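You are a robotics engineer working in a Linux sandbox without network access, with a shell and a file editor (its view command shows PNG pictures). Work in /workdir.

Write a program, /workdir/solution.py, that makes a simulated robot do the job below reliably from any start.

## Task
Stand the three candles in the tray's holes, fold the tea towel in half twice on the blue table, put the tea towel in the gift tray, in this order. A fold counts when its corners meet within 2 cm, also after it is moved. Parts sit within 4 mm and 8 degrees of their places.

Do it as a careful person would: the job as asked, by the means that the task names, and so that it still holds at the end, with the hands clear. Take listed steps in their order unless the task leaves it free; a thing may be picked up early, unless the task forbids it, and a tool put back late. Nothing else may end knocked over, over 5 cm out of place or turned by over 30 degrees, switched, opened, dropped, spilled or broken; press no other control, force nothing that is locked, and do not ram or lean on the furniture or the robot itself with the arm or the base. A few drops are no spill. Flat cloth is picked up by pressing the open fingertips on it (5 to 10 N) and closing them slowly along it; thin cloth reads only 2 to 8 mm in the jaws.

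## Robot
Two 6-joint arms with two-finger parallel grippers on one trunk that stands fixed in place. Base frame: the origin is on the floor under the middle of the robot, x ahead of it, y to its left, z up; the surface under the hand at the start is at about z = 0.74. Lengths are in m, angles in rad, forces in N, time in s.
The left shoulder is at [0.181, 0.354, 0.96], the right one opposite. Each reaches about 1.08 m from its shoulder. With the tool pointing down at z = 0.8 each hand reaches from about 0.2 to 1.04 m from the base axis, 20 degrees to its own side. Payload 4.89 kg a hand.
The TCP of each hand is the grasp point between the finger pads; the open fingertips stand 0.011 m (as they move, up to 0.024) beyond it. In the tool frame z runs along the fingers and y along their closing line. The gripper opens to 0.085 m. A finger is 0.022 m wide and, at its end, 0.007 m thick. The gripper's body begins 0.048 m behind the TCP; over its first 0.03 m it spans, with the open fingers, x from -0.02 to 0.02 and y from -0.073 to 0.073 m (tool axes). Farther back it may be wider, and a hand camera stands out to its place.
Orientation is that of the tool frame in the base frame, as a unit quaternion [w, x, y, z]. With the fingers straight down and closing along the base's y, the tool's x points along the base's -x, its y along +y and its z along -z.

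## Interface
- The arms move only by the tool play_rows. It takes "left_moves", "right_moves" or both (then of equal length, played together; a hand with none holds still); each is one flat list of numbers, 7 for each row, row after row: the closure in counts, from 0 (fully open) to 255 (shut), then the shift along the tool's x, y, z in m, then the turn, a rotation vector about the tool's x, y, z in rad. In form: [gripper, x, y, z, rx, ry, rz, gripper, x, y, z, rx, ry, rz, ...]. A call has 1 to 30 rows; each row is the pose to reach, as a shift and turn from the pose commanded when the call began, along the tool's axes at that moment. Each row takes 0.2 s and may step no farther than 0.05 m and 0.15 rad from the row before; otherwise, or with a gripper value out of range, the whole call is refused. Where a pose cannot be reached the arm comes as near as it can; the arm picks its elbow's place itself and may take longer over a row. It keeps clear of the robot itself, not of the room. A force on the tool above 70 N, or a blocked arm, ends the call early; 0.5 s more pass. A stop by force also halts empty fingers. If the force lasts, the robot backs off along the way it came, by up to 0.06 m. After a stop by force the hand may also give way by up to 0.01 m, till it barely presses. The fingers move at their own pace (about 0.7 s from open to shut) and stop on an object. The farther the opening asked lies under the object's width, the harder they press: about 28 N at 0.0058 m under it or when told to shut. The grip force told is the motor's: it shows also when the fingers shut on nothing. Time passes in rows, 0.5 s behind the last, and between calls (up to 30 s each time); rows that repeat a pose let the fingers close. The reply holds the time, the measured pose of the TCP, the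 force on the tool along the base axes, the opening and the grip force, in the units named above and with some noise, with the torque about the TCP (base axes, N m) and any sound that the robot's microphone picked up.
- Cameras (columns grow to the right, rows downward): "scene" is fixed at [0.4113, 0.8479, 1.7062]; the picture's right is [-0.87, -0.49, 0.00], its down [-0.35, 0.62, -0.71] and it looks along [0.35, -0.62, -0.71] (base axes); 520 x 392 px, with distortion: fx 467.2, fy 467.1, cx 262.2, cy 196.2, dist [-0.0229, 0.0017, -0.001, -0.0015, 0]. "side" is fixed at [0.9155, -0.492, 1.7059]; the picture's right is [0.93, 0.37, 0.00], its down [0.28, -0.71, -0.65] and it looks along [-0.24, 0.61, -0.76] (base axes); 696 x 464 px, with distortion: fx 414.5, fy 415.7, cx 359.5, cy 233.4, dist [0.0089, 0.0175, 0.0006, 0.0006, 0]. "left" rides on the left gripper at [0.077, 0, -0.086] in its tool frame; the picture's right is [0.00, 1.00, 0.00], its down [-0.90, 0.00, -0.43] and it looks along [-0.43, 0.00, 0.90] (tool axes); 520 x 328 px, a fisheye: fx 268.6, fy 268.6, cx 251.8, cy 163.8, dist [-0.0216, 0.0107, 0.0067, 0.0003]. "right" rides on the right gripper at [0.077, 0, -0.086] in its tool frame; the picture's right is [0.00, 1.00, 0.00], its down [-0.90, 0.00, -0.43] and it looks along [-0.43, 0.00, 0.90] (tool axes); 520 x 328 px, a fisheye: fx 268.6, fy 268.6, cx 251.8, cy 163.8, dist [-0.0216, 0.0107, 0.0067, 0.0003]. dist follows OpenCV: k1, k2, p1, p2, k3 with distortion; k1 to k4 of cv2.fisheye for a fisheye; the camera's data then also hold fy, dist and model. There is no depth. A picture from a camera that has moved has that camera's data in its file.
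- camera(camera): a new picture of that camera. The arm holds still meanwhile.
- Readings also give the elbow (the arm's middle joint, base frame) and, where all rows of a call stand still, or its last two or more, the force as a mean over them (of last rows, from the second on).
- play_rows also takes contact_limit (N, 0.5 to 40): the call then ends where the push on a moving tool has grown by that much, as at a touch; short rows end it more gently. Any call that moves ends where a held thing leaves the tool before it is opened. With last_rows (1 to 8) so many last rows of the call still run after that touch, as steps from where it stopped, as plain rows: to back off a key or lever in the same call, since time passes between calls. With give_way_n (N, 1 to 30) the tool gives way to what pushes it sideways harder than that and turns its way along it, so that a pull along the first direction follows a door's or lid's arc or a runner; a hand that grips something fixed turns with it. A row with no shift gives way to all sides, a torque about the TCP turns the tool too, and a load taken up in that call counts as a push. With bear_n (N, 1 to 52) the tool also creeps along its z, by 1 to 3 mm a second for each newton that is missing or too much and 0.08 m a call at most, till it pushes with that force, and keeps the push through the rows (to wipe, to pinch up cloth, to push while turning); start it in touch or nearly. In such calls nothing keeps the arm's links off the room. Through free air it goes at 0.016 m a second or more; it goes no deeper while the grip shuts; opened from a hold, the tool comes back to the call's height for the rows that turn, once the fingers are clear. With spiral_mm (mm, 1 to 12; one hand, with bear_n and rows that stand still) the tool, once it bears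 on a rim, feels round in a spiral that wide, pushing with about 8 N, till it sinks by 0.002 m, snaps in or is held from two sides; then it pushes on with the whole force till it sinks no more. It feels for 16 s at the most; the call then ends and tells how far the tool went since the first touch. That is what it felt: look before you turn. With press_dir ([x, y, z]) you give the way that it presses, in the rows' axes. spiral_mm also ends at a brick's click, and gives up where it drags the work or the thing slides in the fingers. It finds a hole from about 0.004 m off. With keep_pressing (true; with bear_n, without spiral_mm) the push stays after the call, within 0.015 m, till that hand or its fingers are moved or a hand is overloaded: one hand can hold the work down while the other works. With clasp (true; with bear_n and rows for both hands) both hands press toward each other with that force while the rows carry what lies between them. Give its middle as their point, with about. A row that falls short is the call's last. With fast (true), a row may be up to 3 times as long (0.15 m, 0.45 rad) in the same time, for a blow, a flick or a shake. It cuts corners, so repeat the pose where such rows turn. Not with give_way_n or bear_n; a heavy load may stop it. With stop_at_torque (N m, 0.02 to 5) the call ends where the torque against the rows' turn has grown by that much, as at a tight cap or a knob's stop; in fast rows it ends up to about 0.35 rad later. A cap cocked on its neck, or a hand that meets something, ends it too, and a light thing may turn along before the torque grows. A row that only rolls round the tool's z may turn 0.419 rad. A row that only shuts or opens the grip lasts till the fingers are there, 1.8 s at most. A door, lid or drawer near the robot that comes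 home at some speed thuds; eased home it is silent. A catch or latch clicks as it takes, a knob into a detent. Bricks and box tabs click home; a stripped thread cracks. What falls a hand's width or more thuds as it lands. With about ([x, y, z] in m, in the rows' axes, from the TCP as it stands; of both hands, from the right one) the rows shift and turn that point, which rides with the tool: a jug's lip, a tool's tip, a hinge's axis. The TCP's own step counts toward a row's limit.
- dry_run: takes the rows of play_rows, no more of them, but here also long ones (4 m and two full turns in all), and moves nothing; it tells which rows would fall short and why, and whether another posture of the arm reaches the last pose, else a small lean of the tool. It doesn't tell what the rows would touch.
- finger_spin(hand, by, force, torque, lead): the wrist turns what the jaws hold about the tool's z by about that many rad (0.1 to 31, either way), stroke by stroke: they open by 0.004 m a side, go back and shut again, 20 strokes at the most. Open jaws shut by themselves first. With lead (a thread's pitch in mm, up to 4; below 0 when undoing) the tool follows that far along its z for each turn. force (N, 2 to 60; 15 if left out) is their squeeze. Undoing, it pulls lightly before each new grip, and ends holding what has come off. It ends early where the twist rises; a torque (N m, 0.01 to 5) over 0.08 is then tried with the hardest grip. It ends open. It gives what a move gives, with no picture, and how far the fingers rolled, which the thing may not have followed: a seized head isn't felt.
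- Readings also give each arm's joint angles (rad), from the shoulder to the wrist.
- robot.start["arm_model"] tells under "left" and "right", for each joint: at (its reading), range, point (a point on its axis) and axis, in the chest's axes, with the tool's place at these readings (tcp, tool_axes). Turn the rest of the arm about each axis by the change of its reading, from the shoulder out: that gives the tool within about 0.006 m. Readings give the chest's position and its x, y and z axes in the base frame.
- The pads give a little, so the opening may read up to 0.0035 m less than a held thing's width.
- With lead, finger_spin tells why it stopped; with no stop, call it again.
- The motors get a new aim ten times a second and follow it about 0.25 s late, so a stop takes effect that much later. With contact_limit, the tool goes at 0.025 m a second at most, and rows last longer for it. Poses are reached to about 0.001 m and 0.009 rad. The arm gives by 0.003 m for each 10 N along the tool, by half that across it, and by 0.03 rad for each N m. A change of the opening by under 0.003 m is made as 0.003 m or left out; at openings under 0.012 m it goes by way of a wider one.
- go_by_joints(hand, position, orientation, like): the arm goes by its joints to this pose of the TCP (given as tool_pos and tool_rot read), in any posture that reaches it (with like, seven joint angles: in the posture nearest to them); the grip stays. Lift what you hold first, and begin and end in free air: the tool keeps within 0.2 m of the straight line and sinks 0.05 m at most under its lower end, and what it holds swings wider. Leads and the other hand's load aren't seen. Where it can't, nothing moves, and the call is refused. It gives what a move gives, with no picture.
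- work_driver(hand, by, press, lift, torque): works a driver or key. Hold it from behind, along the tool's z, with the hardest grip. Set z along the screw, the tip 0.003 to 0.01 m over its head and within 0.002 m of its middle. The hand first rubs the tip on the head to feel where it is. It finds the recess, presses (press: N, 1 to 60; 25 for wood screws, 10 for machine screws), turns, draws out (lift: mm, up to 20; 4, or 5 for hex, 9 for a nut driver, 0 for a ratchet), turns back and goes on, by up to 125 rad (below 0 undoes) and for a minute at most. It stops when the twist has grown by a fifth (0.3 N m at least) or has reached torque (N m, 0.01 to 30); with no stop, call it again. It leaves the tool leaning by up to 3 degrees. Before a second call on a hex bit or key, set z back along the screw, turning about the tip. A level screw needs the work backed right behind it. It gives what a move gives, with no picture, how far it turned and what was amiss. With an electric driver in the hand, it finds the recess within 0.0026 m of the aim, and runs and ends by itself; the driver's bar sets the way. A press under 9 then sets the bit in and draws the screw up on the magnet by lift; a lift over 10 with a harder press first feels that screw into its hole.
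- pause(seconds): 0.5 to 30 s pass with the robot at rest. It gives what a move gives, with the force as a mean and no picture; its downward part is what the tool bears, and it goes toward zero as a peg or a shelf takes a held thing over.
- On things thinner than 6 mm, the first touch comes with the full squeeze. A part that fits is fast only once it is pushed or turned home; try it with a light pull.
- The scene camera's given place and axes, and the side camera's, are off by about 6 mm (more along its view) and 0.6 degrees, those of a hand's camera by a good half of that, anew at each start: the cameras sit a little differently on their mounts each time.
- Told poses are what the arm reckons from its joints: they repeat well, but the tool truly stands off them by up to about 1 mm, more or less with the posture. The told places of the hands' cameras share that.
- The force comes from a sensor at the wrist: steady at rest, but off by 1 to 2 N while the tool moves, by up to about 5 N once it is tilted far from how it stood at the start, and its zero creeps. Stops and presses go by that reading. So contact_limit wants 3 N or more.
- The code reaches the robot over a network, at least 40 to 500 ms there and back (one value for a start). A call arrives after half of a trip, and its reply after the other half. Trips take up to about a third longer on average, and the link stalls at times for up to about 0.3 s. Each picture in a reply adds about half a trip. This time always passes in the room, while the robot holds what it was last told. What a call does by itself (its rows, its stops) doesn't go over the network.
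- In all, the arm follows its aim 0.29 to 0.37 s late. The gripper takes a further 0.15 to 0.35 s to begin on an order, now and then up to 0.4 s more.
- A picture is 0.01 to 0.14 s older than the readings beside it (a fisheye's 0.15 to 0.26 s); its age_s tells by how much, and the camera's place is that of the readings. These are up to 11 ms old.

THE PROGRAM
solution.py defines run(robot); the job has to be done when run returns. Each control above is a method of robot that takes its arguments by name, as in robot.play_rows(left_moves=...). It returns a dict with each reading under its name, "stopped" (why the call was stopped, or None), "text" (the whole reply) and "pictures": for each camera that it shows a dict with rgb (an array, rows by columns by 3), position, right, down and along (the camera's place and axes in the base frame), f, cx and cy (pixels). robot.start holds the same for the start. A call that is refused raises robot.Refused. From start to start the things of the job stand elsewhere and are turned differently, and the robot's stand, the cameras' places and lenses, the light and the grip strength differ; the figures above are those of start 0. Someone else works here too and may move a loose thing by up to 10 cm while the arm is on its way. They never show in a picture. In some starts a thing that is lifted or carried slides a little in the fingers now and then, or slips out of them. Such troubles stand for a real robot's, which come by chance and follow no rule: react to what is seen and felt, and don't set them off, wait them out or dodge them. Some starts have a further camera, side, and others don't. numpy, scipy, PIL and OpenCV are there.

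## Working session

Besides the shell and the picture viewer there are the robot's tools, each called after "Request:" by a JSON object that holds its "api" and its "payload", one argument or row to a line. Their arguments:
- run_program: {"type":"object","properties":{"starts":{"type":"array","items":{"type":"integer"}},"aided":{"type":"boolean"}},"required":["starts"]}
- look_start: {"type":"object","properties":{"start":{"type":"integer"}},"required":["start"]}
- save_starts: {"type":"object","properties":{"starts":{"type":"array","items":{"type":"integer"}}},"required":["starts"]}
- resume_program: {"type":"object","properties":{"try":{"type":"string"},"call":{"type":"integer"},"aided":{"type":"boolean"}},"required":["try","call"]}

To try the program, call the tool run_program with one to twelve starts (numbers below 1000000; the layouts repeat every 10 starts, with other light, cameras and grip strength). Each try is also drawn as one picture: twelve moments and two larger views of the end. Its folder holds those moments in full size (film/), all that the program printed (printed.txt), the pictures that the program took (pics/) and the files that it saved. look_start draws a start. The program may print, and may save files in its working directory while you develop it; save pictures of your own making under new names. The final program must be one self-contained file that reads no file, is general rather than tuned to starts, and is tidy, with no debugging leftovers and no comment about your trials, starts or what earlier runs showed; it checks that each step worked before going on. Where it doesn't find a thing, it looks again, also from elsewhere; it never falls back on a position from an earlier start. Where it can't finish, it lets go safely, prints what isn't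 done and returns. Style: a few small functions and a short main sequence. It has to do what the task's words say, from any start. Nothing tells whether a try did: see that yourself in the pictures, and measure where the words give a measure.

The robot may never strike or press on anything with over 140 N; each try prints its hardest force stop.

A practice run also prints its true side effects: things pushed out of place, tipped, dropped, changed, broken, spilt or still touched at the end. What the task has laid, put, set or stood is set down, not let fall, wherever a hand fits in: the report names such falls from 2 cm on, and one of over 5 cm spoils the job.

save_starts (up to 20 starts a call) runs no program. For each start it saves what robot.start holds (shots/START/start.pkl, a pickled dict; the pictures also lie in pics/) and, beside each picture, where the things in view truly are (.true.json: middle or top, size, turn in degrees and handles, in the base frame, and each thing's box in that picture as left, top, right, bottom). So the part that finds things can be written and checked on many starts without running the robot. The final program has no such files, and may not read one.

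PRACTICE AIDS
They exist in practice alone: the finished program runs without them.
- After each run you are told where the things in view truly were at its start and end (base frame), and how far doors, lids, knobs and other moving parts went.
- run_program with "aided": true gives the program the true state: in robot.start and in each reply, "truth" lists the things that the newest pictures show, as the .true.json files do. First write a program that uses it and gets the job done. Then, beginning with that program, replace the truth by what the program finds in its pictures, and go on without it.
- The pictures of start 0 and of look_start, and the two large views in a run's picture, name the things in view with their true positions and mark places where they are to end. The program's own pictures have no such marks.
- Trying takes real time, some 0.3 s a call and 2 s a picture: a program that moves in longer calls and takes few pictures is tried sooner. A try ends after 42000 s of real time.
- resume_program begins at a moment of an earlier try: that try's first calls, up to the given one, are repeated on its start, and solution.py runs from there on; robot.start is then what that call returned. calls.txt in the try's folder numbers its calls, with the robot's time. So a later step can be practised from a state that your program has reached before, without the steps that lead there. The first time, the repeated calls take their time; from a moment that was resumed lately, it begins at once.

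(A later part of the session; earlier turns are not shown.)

View /workdir/pics/m.png

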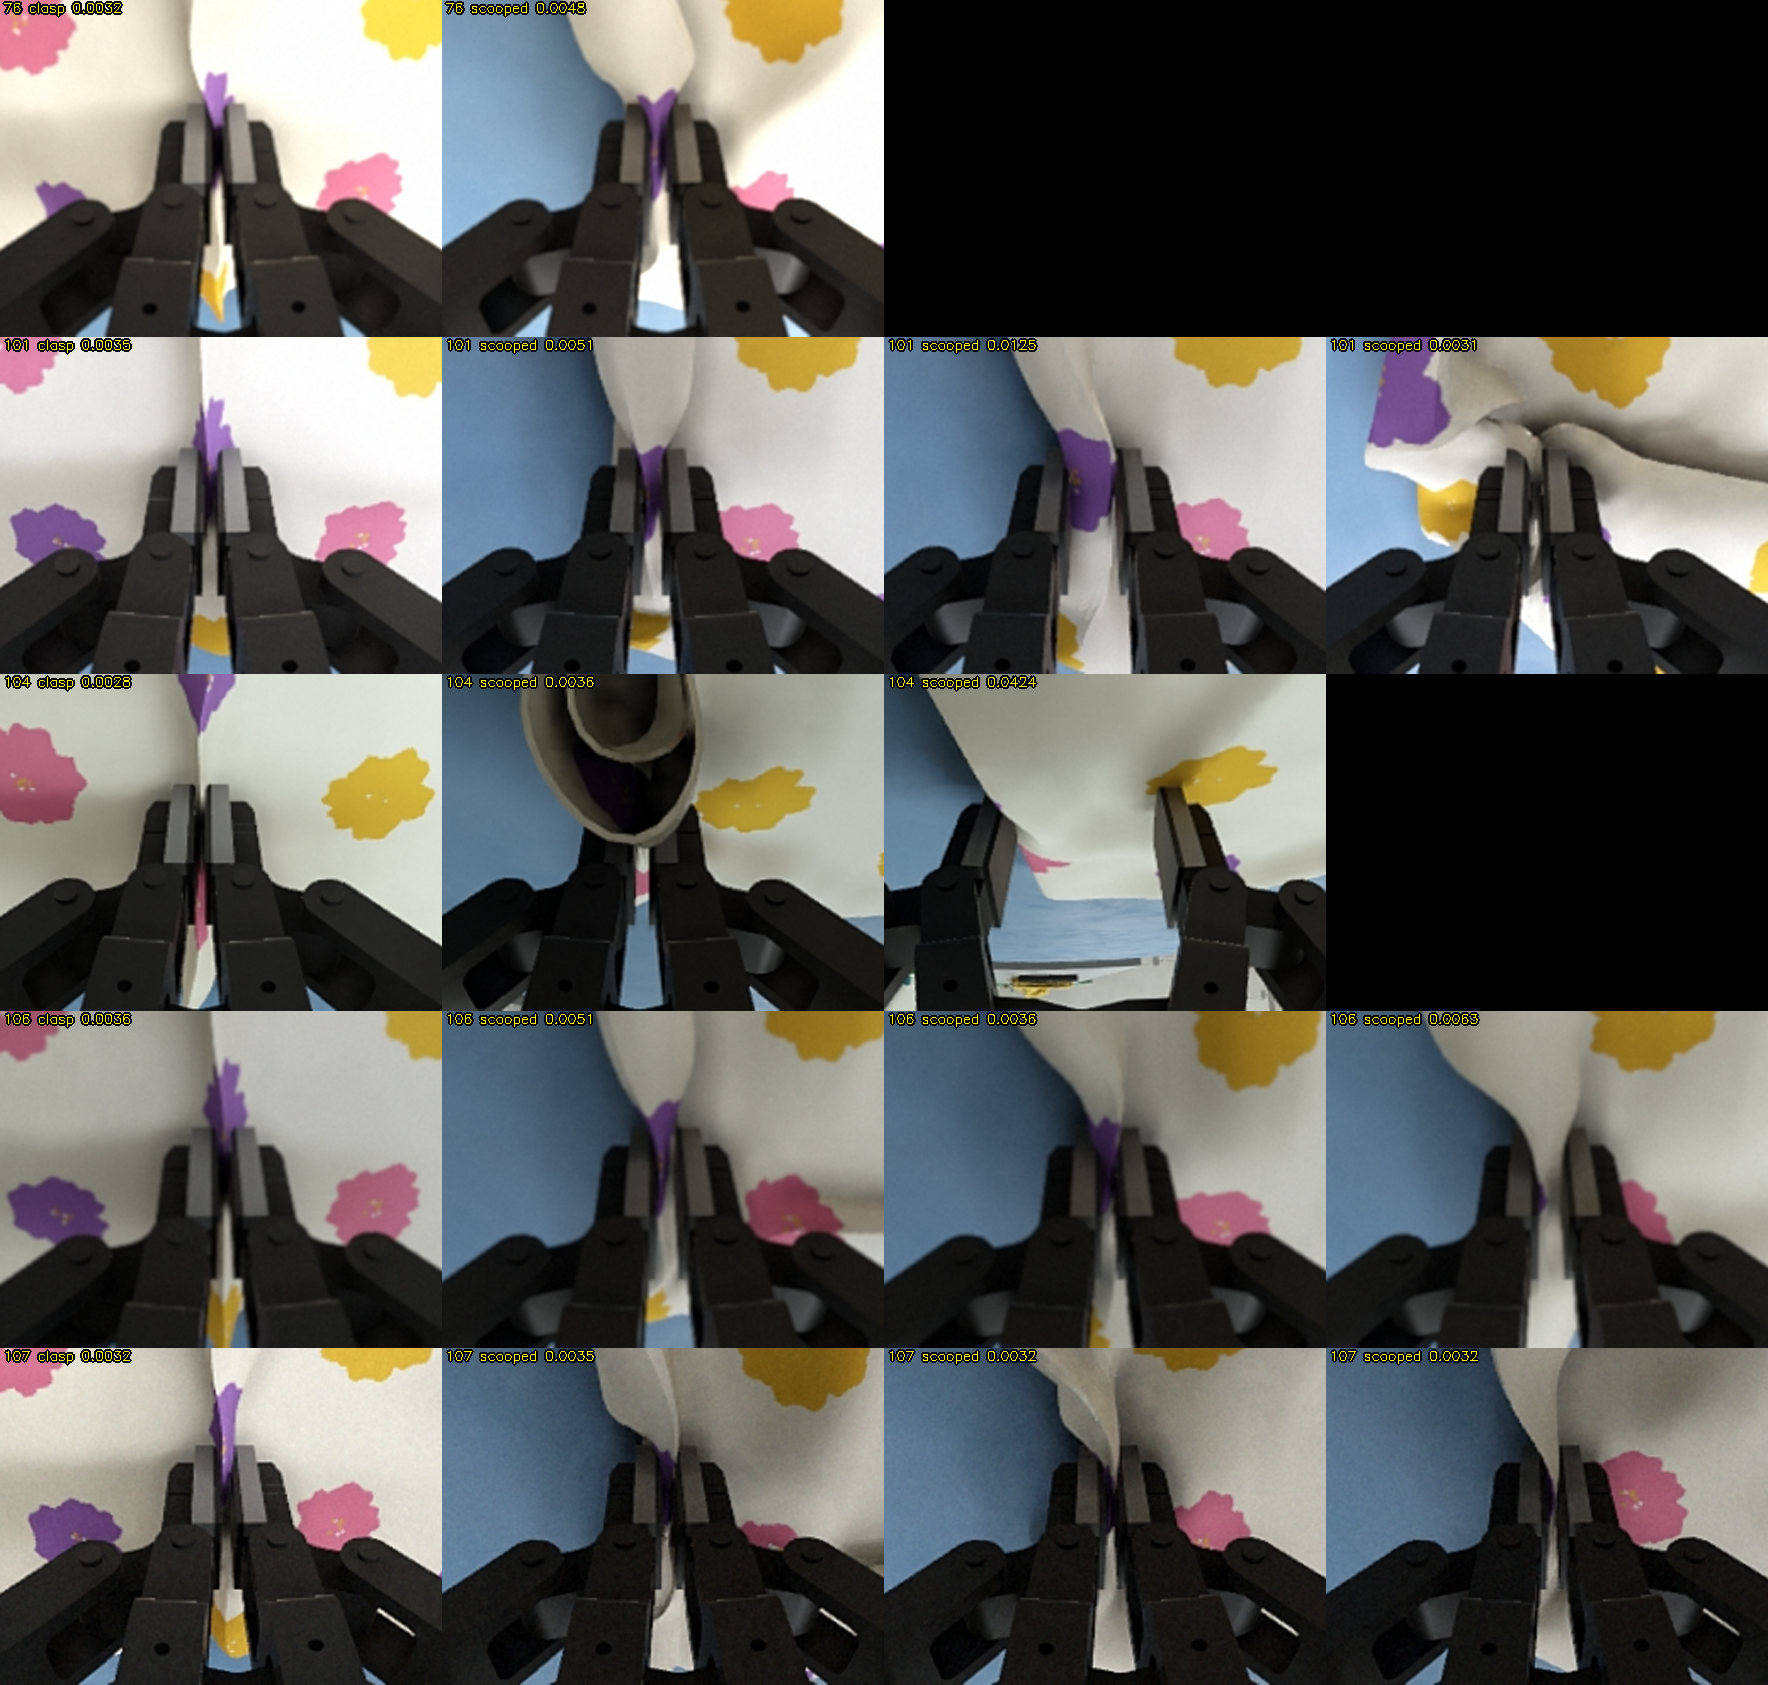

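```bash
cd /workdir; ls; wc -l src/*.py *.py | tail -70; cat build.sh
```

```text
brief.py
build.sh
dev.py
dev2.py
devhead.py
exp.py
exp_013.py
exp_017.py
exp_m.py
exp_probe.py
exp_r1.py
fold2.py
kin_check.py
mkscenes.py
mock.py
mont.py
pics
rig.py
runs
scenes.py
shots
solution.py
src
src_011
src_013
src_017
stages.py
start0
t1.py
t10.py
t11.py
t12.py
t13.py
t14.py
t15.py
t16.py
t17.py
t18.py
t19.py
t2.py
t20.py
t21.py
t22.py
t23.py
t24.py
t25.py
t26.py
t27.py
t3.py
t4.py
t5.py
t6.py
t7.py
t8.py
t9.py
   334 src/candles.py
   235 src/core.py
    65 src/fold1.py
   153 src/fold2.py
   180 src/scene.py
   269 src/towel.py
   133 src/towelsee.py
   112 src/view.py
    14 brief.py
    26 dev.py
    19 dev2.py
    58 devhead.py
    80 exp.py
   171 exp_013.py
    80 exp_017.py
    19 exp_m.py
    16 exp_probe.py
     6 exp_r1.py
   121 fold2.py
     8 kin_check.py
    11 mkscenes.py
    68 mock.py
    13 mont.py
    81 rig.py
     1 scenes.py
  1619 solution.py
    11 stages.py
    14 t1.py
    15 t10.py
     9 t11.py
    14 t12.py
    23 t13.py
     6 t14.py
     9 t15.py
     6 t16.py
     6 t17.py
     9 t18.py
    11 t19.py
    14 t2.py
    11 t20.py
    10 t21.py
     7 t22.py
    15 t23.py
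    15 t24.py
    15 t25.py
    19 t26.py
     7 t27.py
    17 t3.py
    11 t4.py
     6 t5.py
    15 t6.py
    17 t7.py
    17 t8.py
    15 t9.py
  4236 total
#!/bin/bash
cd /workdir; cat src/core.py src/view.py src/scene.py src/candles.py src/towelsee.py src/towel.py src/fold1.py src/fold2.py "$@" > solution.py; python3 -c "import runpy; runpy.run_path('solution.py')"
```

```bash
cd /workdir; cat src/core.py src/view.py
```

```text
import time, pickle
import contextlib
import itertools
import re

import cv2
import numpy as np
from scipy import ndimage, optimize, spatial
from scipy.spatial.transform import Rotation
np.set_printoptions(precision=4, suppress=True)

HANDS = ("left", "right")
OTHER = {"left": "right", "right": "left"}
SIDE = {"left": 1, "right": -1}
TABLE_Z = 0.74
JAW_SPAN = 0.085
CAMERA_MOUNT = np.array([0.077, 0.0, -0.086])
WRIST_OFFSET = 0.134  # from the plane in which the arm bends, towards the other arm


def unit(v):
    return np.asarray(v, float) / np.linalg.norm(v)


def wrap(angle, period=2 * np.pi):
    return (angle + period / 2) % period - period / 2


def heading(v):
    return np.arctan2(v[1], v[0])


def towards(angle):
    return np.array([np.cos(angle), np.sin(angle)])


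def across(v):
    return np.array([-v[1], v[0]])


def pose_at(place, yaw, tilt=0.0, roll=0.0):
    """The fingers close at right angles to the direction yaw; they lean towards it by tilt and to its left by roll."""
    return np.array([*place, yaw, tilt, roll])


def axes(pose):
    return Rotation.from_euler("ZXY", [pose[3], pose[5], np.pi - pose[4]]).as_matrix()


def arm_base(hand):
    return np.array([0.06, 0.42 * SIDE[hand], 0.96])


def bearing(hand, xy):
    return heading(np.asarray(xy)[:2] - arm_base(hand)[:2])


def distance_to(hand, xy):
    return np.linalg.norm(np.asarray(xy)[..., :2] - arm_base(hand)[:2], axis=-1)


def near_bearing(hand, xy, yaw, period=2 * np.pi):
    """The same direction (or line, with a period of pi) as yaw, with the wrist turned least."""
    return bearing(hand, xy) + wrap(yaw - bearing(hand, xy), period)


def swing(hand, xy):
    """The direction in which the arm stretches when its wrist is above xy."""
    x, y = np.moveaxis(xy[..., :2] - arm_base(hand)[:2], -1, 0)
    return np.arctan2(y, x) + SIDE[hand] * np.arcsin(np.minimum(WRIST_OFFSET / np.hypot(x, y), 1))


def spare_reach(hand, pose):
    """How far the arm is from being stretched out or doubled up; negative where it can't take the pose."""
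    tool = axes(pose)
    wrist = pose[:3] - 0.242 * tool[:, 2]
    normal = np.append(across(towards(swing(hand, wrist))), 0)
    link = np.cross(tool[:, 2], normal)
    roll = np.arctan2(normal @ tool[:, 0], normal @ tool[:, 1])
    if abs(roll) > 2.95 or np.linalg.norm(link) < 0.3:
        return -1.0
    forearm_end = wrist - 0.1 * unit(link) - arm_base(hand)
    return min(0.817 - np.sqrt(max(forearm_end @ forearm_end - WRIST_OFFSET ** 2, 0)), distance_to(hand, wrist) - 0.25)


def arm_gap(places):
    """How far the arms keep apart, seen from above, with the hands at these places; negative where they cross."""
    gaps = []
    for hand in HANDS:
        x, y = np.moveaxis(places[OTHER[hand]][..., :2] - places[hand][..., :2], -1, 0)
        cos, sin = towards(swing(hand, places[hand]))
        gaps.append(np.where(x * cos + y * sin > 0, np.hypot(x, y), SIDE[hand] * (x * sin - y * cos)))
    return np.minimum(*gaps)


def within_reach(hand, pose, spare=0.008):
    """This pose, drawn in towards the shoulder as far as the arm's reach needs."""
    inwards = np.r_[-towards(bearing(hand, pose)), 0, 0, 0, 0]
    nearer = (pose + shift * inwards for shift in np.arange(0, 0.3, 0.004))
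    return next((near for near in nearer if spare_reach(hand, near) > spare), pose)


def rest_pose(hand, direction=0.0):
    """Out of the other arm's way: in this direction from the hand's own shoulder, or straight ahead of it."""
    direction = SIDE[hand] * max(SIDE[hand] * direction, 0.1)
    return pose_at((*(arm_base(hand)[:2] + 0.5 * towards(direction)), TABLE_Z + 0.3), direction)


class Stuck(Exception):
    """An empty hand didn't get to where it was sent."""


def in_rows(paths, speed):
    """Cuts the hands' paths, which have equally many poses, into steps that a row can take."""
    steps = np.abs(np.diff(list(paths.values()), axis=1))
    cost = np.maximum(np.linalg.norm(steps[..., :3], axis=2) / (0.2 * speed), np.linalg.norm(steps[..., 3:], axis=2) / 0.145)
    counts = np.maximum(np.ceil(cost.max(axis=0) - 1e-6), 1).astype(int)
    return {hand: np.vstack([path[0], *(np.linspace(a, b, n + 1)[1:] for a, b, n in zip(path, path[1:], counts))])
            for hand, path in paths.items()}


class Arms:
    """Moves the hands along straight lines and keeps the newest readings."""

    def __init__(self, robot):
        self.robot, self.readings = robot, robot.start
        self.aim = {hand: self.pose(hand) for hand in HANDS}
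        self.jaws = {hand: (0.0 if self.readings[hand + "_grip_force"] > 8 else min(self.width(hand), JAW_SPAN)) for hand in HANDS}
        self.commanded = {hand: self.frame(hand) for hand in HANDS}
        self.t0 = time.time()
        self.truth = robot.start.get("truth")
        self.calls = 0
        self.tag = ""
        self.rest = {hand: rest_pose(hand) for hand in HANDS}
        self.mount = {}

    def frame(self, hand):
        w, x, y, z = self.readings[hand + "_tool_rot"]
        return np.array(self.readings[hand + "_tool_pos"]), Rotation.from_quat([x, y, z, w]).as_matrix()

    def pose(self, hand):
        place, tool = self.frame(hand)
        yaw, roll, pitch = Rotation.from_matrix(tool).as_euler("ZXY")
        return pose_at(place, near_bearing(hand, place, yaw), wrap(np.pi - pitch), roll)

    def width(self, hand):
        return self.readings[hand + "_grip_width"]

    def force(self, hand):
        return np.array(self.readings.get(hand + "_mean force", self.readings[hand + "_wrist_force"]))

    def play(self, rows, **options):
        """rows: for each hand a list of (pose, opening). Returns why the call stopped, if it did."""
        moves = {}
        for hand, steps in rows.items():
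            place, tool = self.commanded[hand]
            moves[hand + "_moves"] = [
                float(number) for pose, opening in steps
                for number in (round(255 * (1 - opening / JAW_SPAN)), *(tool.T @ (pose[:3] - place)),
                               *Rotation.from_matrix(tool.T @ axes(pose)).as_rotvec())]
        self.readings = self.robot.play_rows(**moves, **options)
        self.calls += 1
        for hand, steps in rows.items():
            self.aim[hand], self.jaws[hand] = steps[-1]
            self.commanded[hand] = self.aim[hand][:3], axes(self.aim[hand])
            place, tool = self.frame(hand)
            off = np.linalg.norm(place - self.aim[hand][:3])
            if off > 0.0012 or np.abs(tool - self.commanded[hand][1]).max() > 0.008:
                self.aim[hand], self.commanded[hand] = self.pose(hand), (place, tool)
            if not options and (off > 0.012 or self.readings["stopped"]):  # dev
                self.log(f"SHORT {off:.3f} " + self.readings["text"].split("clock")[0][:300].replace("\n", " | "), hand)  # dev
        return self.readings["stopped"]

    def move(self, paths, speed=0.24, jaws=None, cloth=False, **options):
        """Takes each hand through its poses, all in step; jaws: openings to take on the way.
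        With cloth, it goes on where the robot stops for a lost load: one layer reads like none."""
        legs = max(map(len, paths.values()))
        paths = in_rows({hand: [self.aim[hand], *path] + [path[-1]] * (legs - len(path)) for hand, path in paths.items()}, speed)
        paths = in_rows({hand: [path[0], *(within_reach(hand, pose, 0) for pose in path[1:])] for hand, path in paths.items()}, speed)
        opening = {**self.jaws, **(jaws or {})}
        rows = {hand: [(pose, opening[hand]) for pose in path[1:]] for hand, path in paths.items()}
        for first in range(0, max(map(len, rows.values())), 30):
            stopped = self.play({hand: steps[first:first + 30] for hand, steps in rows.items()}, **options)
            if stopped and cloth and "left the tool" in stopped:
                done = first + int(re.search(r"row (\d+)", self.readings["text"])[1])
                rest = {hand: [pose for pose, _ in steps[min(done, len(steps) - 1):]] for hand, steps in rows.items()}
                return self.move(rest, speed, jaws, cloth, **options)
            if stopped:
                return stopped
        return None

    def grip(self, openings, rows=1, **options):
        """Brings the jaws to these openings in so many rows."""
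        return self.play({hand: [(self.aim[hand], w) for w in np.linspace(self.jaws[hand], opening, rows + 1)[1:]]
                          for hand, opening in openings.items()}, **options)

    def look(self, hand):
        """A new view from this hand's camera; the first one also finds how the camera sits on its mount."""
        reply = self.robot.camera(camera=hand)
        picture, (place, tool) = reply["pictures"][hand], self.frame(hand)
        if hand not in self.mount and self.width(hand) > 0.08:
            error, clarity = mount_error(View(picture), place, tool, self.width(hand))
            if clarity > 0.5:
                self.mount[hand] = error
        view = View(picture, tool @ self.mount.get(hand, np.zeros(3)))
        view.hide_fingers(place, tool, self.width(hand))
        self.calls += 1  # dev
        self.truth = reply.get("truth") or self.truth  # dev
        ok, png = cv2.imencode(".png", picture["rgb"])  # dev
        with open("views.pkl", "ab") as f:  # dev
            pickle.dump(dict(call=self.calls, hand=hand, pic={**picture, "rgb": png}, shift=view.position - picture["position"], truth=reply.get("truth"), poses={h: self.pose(h) for h in HANDS}, widths={h: self.width(h) for h in HANDS}, tag=self.tag), f)  # dev
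        return view

    def text(self):
        return " | ".join(l for l in self.readings["text"].split("\n") if not l.startswith(("left", "right", "chest", "clock")))

    def thing(self, name):
        return [x for x in self.truth if x["name"] == name]

    def log(self, msg="", *hands):
        l = self.readings
        with open("log.txt", "a") as f:
            print(f"#{self.calls} [{time.time()-self.t0:.0f}s clk {l['clock']:.1f}] {msg}", *(f"{h[0]}:{np.round(self.pose(h),3)} w={l[h+'_grip_width']:.4f} F={np.round(self.force(h),1)}" for h in hands), file=f)


def view_pose(hand, target, distance, yaw=None, slant=0.2, offset=0.2):
    """The steepest reachable pose whose camera has the target in the clear part of its picture."""
    yaw = bearing(hand, target) if yaw is None else yaw
    for slant in np.arange(slant, 1.2, 0.05):
        pose = pose_at(target, yaw, slant - offset)
        sight = np.array([*(np.sin(slant) * towards(yaw)), -np.cos(slant)])
        pose[:3] = target - distance * sight - axes(pose) @ CAMERA_MOUNT
        if spare_reach(hand, pose) > 0.02:
            return pose
    return None


class View:
    """A picture with its camera's geometry."""

    def __init__(self, picture, shift=(0, 0, 0)):
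        self.rgb = np.asarray(picture["rgb"], np.float32)
        self.lens = picture
        self.axes = np.array([picture["right"], picture["down"], picture["along"]], float)
        self.position = np.array(picture["position"], float) + shift
        self.clear = np.ones(self.rgb.shape[:2], np.float32)

    def hide_fingers(self, place, tool, width):
        """Marks the pixels that the hand's own fingers cover, and those outside the lens's circle."""
        pad, tip = width / 2, 0.026 - 1.8 * width ** 2
        finger = np.array([[x * half, y, z] for x in (-1, 1) for half, y, z in (
            (0.013, pad - 0.002, tip), (0.013, pad + 0.01, tip), (0.02, pad + 0.04, tip - 0.035),
            (0.02, pad - 0.002, -0.045), (0.02, pad + 0.06, -0.06))])
        for side in (1, -1):
            outline = cv2.convexHull(np.int32(self.pixels(place + finger * [1, side, 1] @ tool.T)))
            cv2.fillConvexPoly(self.clear, outline, 0)
        rows, columns = np.indices(self.clear.shape)
        self.clear[(np.hypot(columns - self.lens["cx"], rows - self.lens["cy"]) > 1.05 * self.lens["f"])
                   | (rows > 0.9 * len(rows))] = 0

    def pixels(self, points):
        """Where points of the base frame appear: (column, row)."""
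        lens = self.lens
        x, y, z = np.moveaxis((np.asarray(points, float) - self.position) @ self.axes.T, -1, 0)
        off_axis = np.hypot(x, y) + 1e-12
        angle = np.arctan2(off_axis, z)
        k = list(lens.get("dist", [0] * 5))
        if lens.get("model") == "fisheye":
            offset = angle * np.polyval([k[3], k[2], k[1], k[0], 1], angle ** 2)
        else:
            offset = np.tan(np.minimum(angle, 1.2))
            offset = offset * np.polyval([k[4], k[1], k[0], 1], offset ** 2)
        return np.stack([lens["cx"] - 0.5 + lens["f"] * offset * x / off_axis,
                         lens["cy"] - 0.5 + lens.get("fy", lens["f"]) * offset * y / off_axis], -1)

    def sample(self, image, points, outside=0):
        """The image's values at the places where these points appear."""
        spots = self.pixels(points).astype(np.float32)
        values = cv2.remap(image, spots.reshape(-1, spots.shape[-2], 2), None, cv2.INTER_LINEAR,
                           borderValue=(outside,) * 4)
        return values.reshape(spots.shape[:-1] + image.shape[2:])

    def excess(self, more, less):
        """By what share one colour channel exceeds another, at each pixel."""
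        a, b = self.rgb[..., "rgb".index(more)], self.rgb[..., "rgb".index(less)]
        return (a - b) / (a + b + 8)

    def blue(self):
        """From 0 to 1: how much each pixel looks like the table top."""
        return np.clip(np.minimum(self.excess("b", "r") / 0.14, self.excess("g", "r") / 0.08), 0, 1)

    def pink(self):
        """From 0 to 1: how much each pixel looks like the tray's insert or the towel's stripes."""
        return np.clip(np.minimum(self.excess("r", "g") / 0.3, self.excess("b", "g") / 0.08 + 0.3), 0, 1)

    def amber(self):
        """From 0 to 1: how much each pixel looks like the candles' glass."""
        return np.clip(np.minimum((self.excess("r", "g") - 0.15) / 0.06, (self.excess("g", "b") - 0.01) / 0.08), 0, 1)


def at_height(xy, z):
    xy = np.asarray(xy, float)
    return np.concatenate([xy, np.full(xy.shape[:-1] + (1,), z)], -1)


def best_shift(score, dimensions, span, steps=9):
    """The shift within +-span with the highest score (which takes many shifts at once), and that score."""
    grid = np.stack(np.meshgrid(*[np.linspace(-1, 1, steps)] * dimensions), -1).reshape(-1, dimensions)
    shift = np.zeros(dimensions)
    while span > 0.0002:
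        scores = score(shift + span * grid)
        shift, span = shift + span * grid[scores.argmax()], span * 2.5 / (steps - 1)
    return shift, scores.max()


def mount_error(view, place, tool, width):
    """How far the hand's camera sits from its told place (tool axes), from the outline of the open fingers."""
    def outline(grow):
        side, tip, pad = 0.011 + grow, 0.011 + grow, width / 2 - grow
        corners = np.array([[-side, pad, -0.012], [-side, pad, tip], [side, pad, tip],
                            [side, pad + 0.007 + 2 * grow, tip], [side, pad + 0.007 + 2 * grow, 0.002]])
        finger = np.vstack([np.linspace(a, b, 14)[2:-2] for a, b in zip(corners, corners[1:])])
        return place + np.vstack([finger, finger * [1, -1, 1]]) @ tool.T

    shade = np.log(cv2.GaussianBlur(view.rgb[..., 2], (0, 0), 0.8) + 40)

    def contrast(shifts):
        moved = (shifts @ tool.T)[:, None]
        step = view.sample(shade, outline(0.0006) - moved) - view.sample(shade, outline(-0.0006) - moved)
        return np.tanh(step / 0.4).mean(axis=1)

    return best_shift(contrast, 3, 0.01, 21)


def circle(radius, count=48):
    return radius * towards(np.linspace(0, 2 * np.pi, count, endpoint=False)).T


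def fit_disc(view, around, guess, radius, z, span=0.012):
    """The middle of a level disc that shows as a gap in the image `around`, and how clear its rim is."""
    def contrast(shifts):
        middles = (guess + shifts)[:, None]
        outer, inner = (view.sample(around, at_height(middles + circle(radius + d), z)) for d in (0.002, -0.002))
        return (outer - inner).mean(axis=1)

    shift, clarity = best_shift(contrast, 2, span, 13)
    return guess + shift, clarity
```

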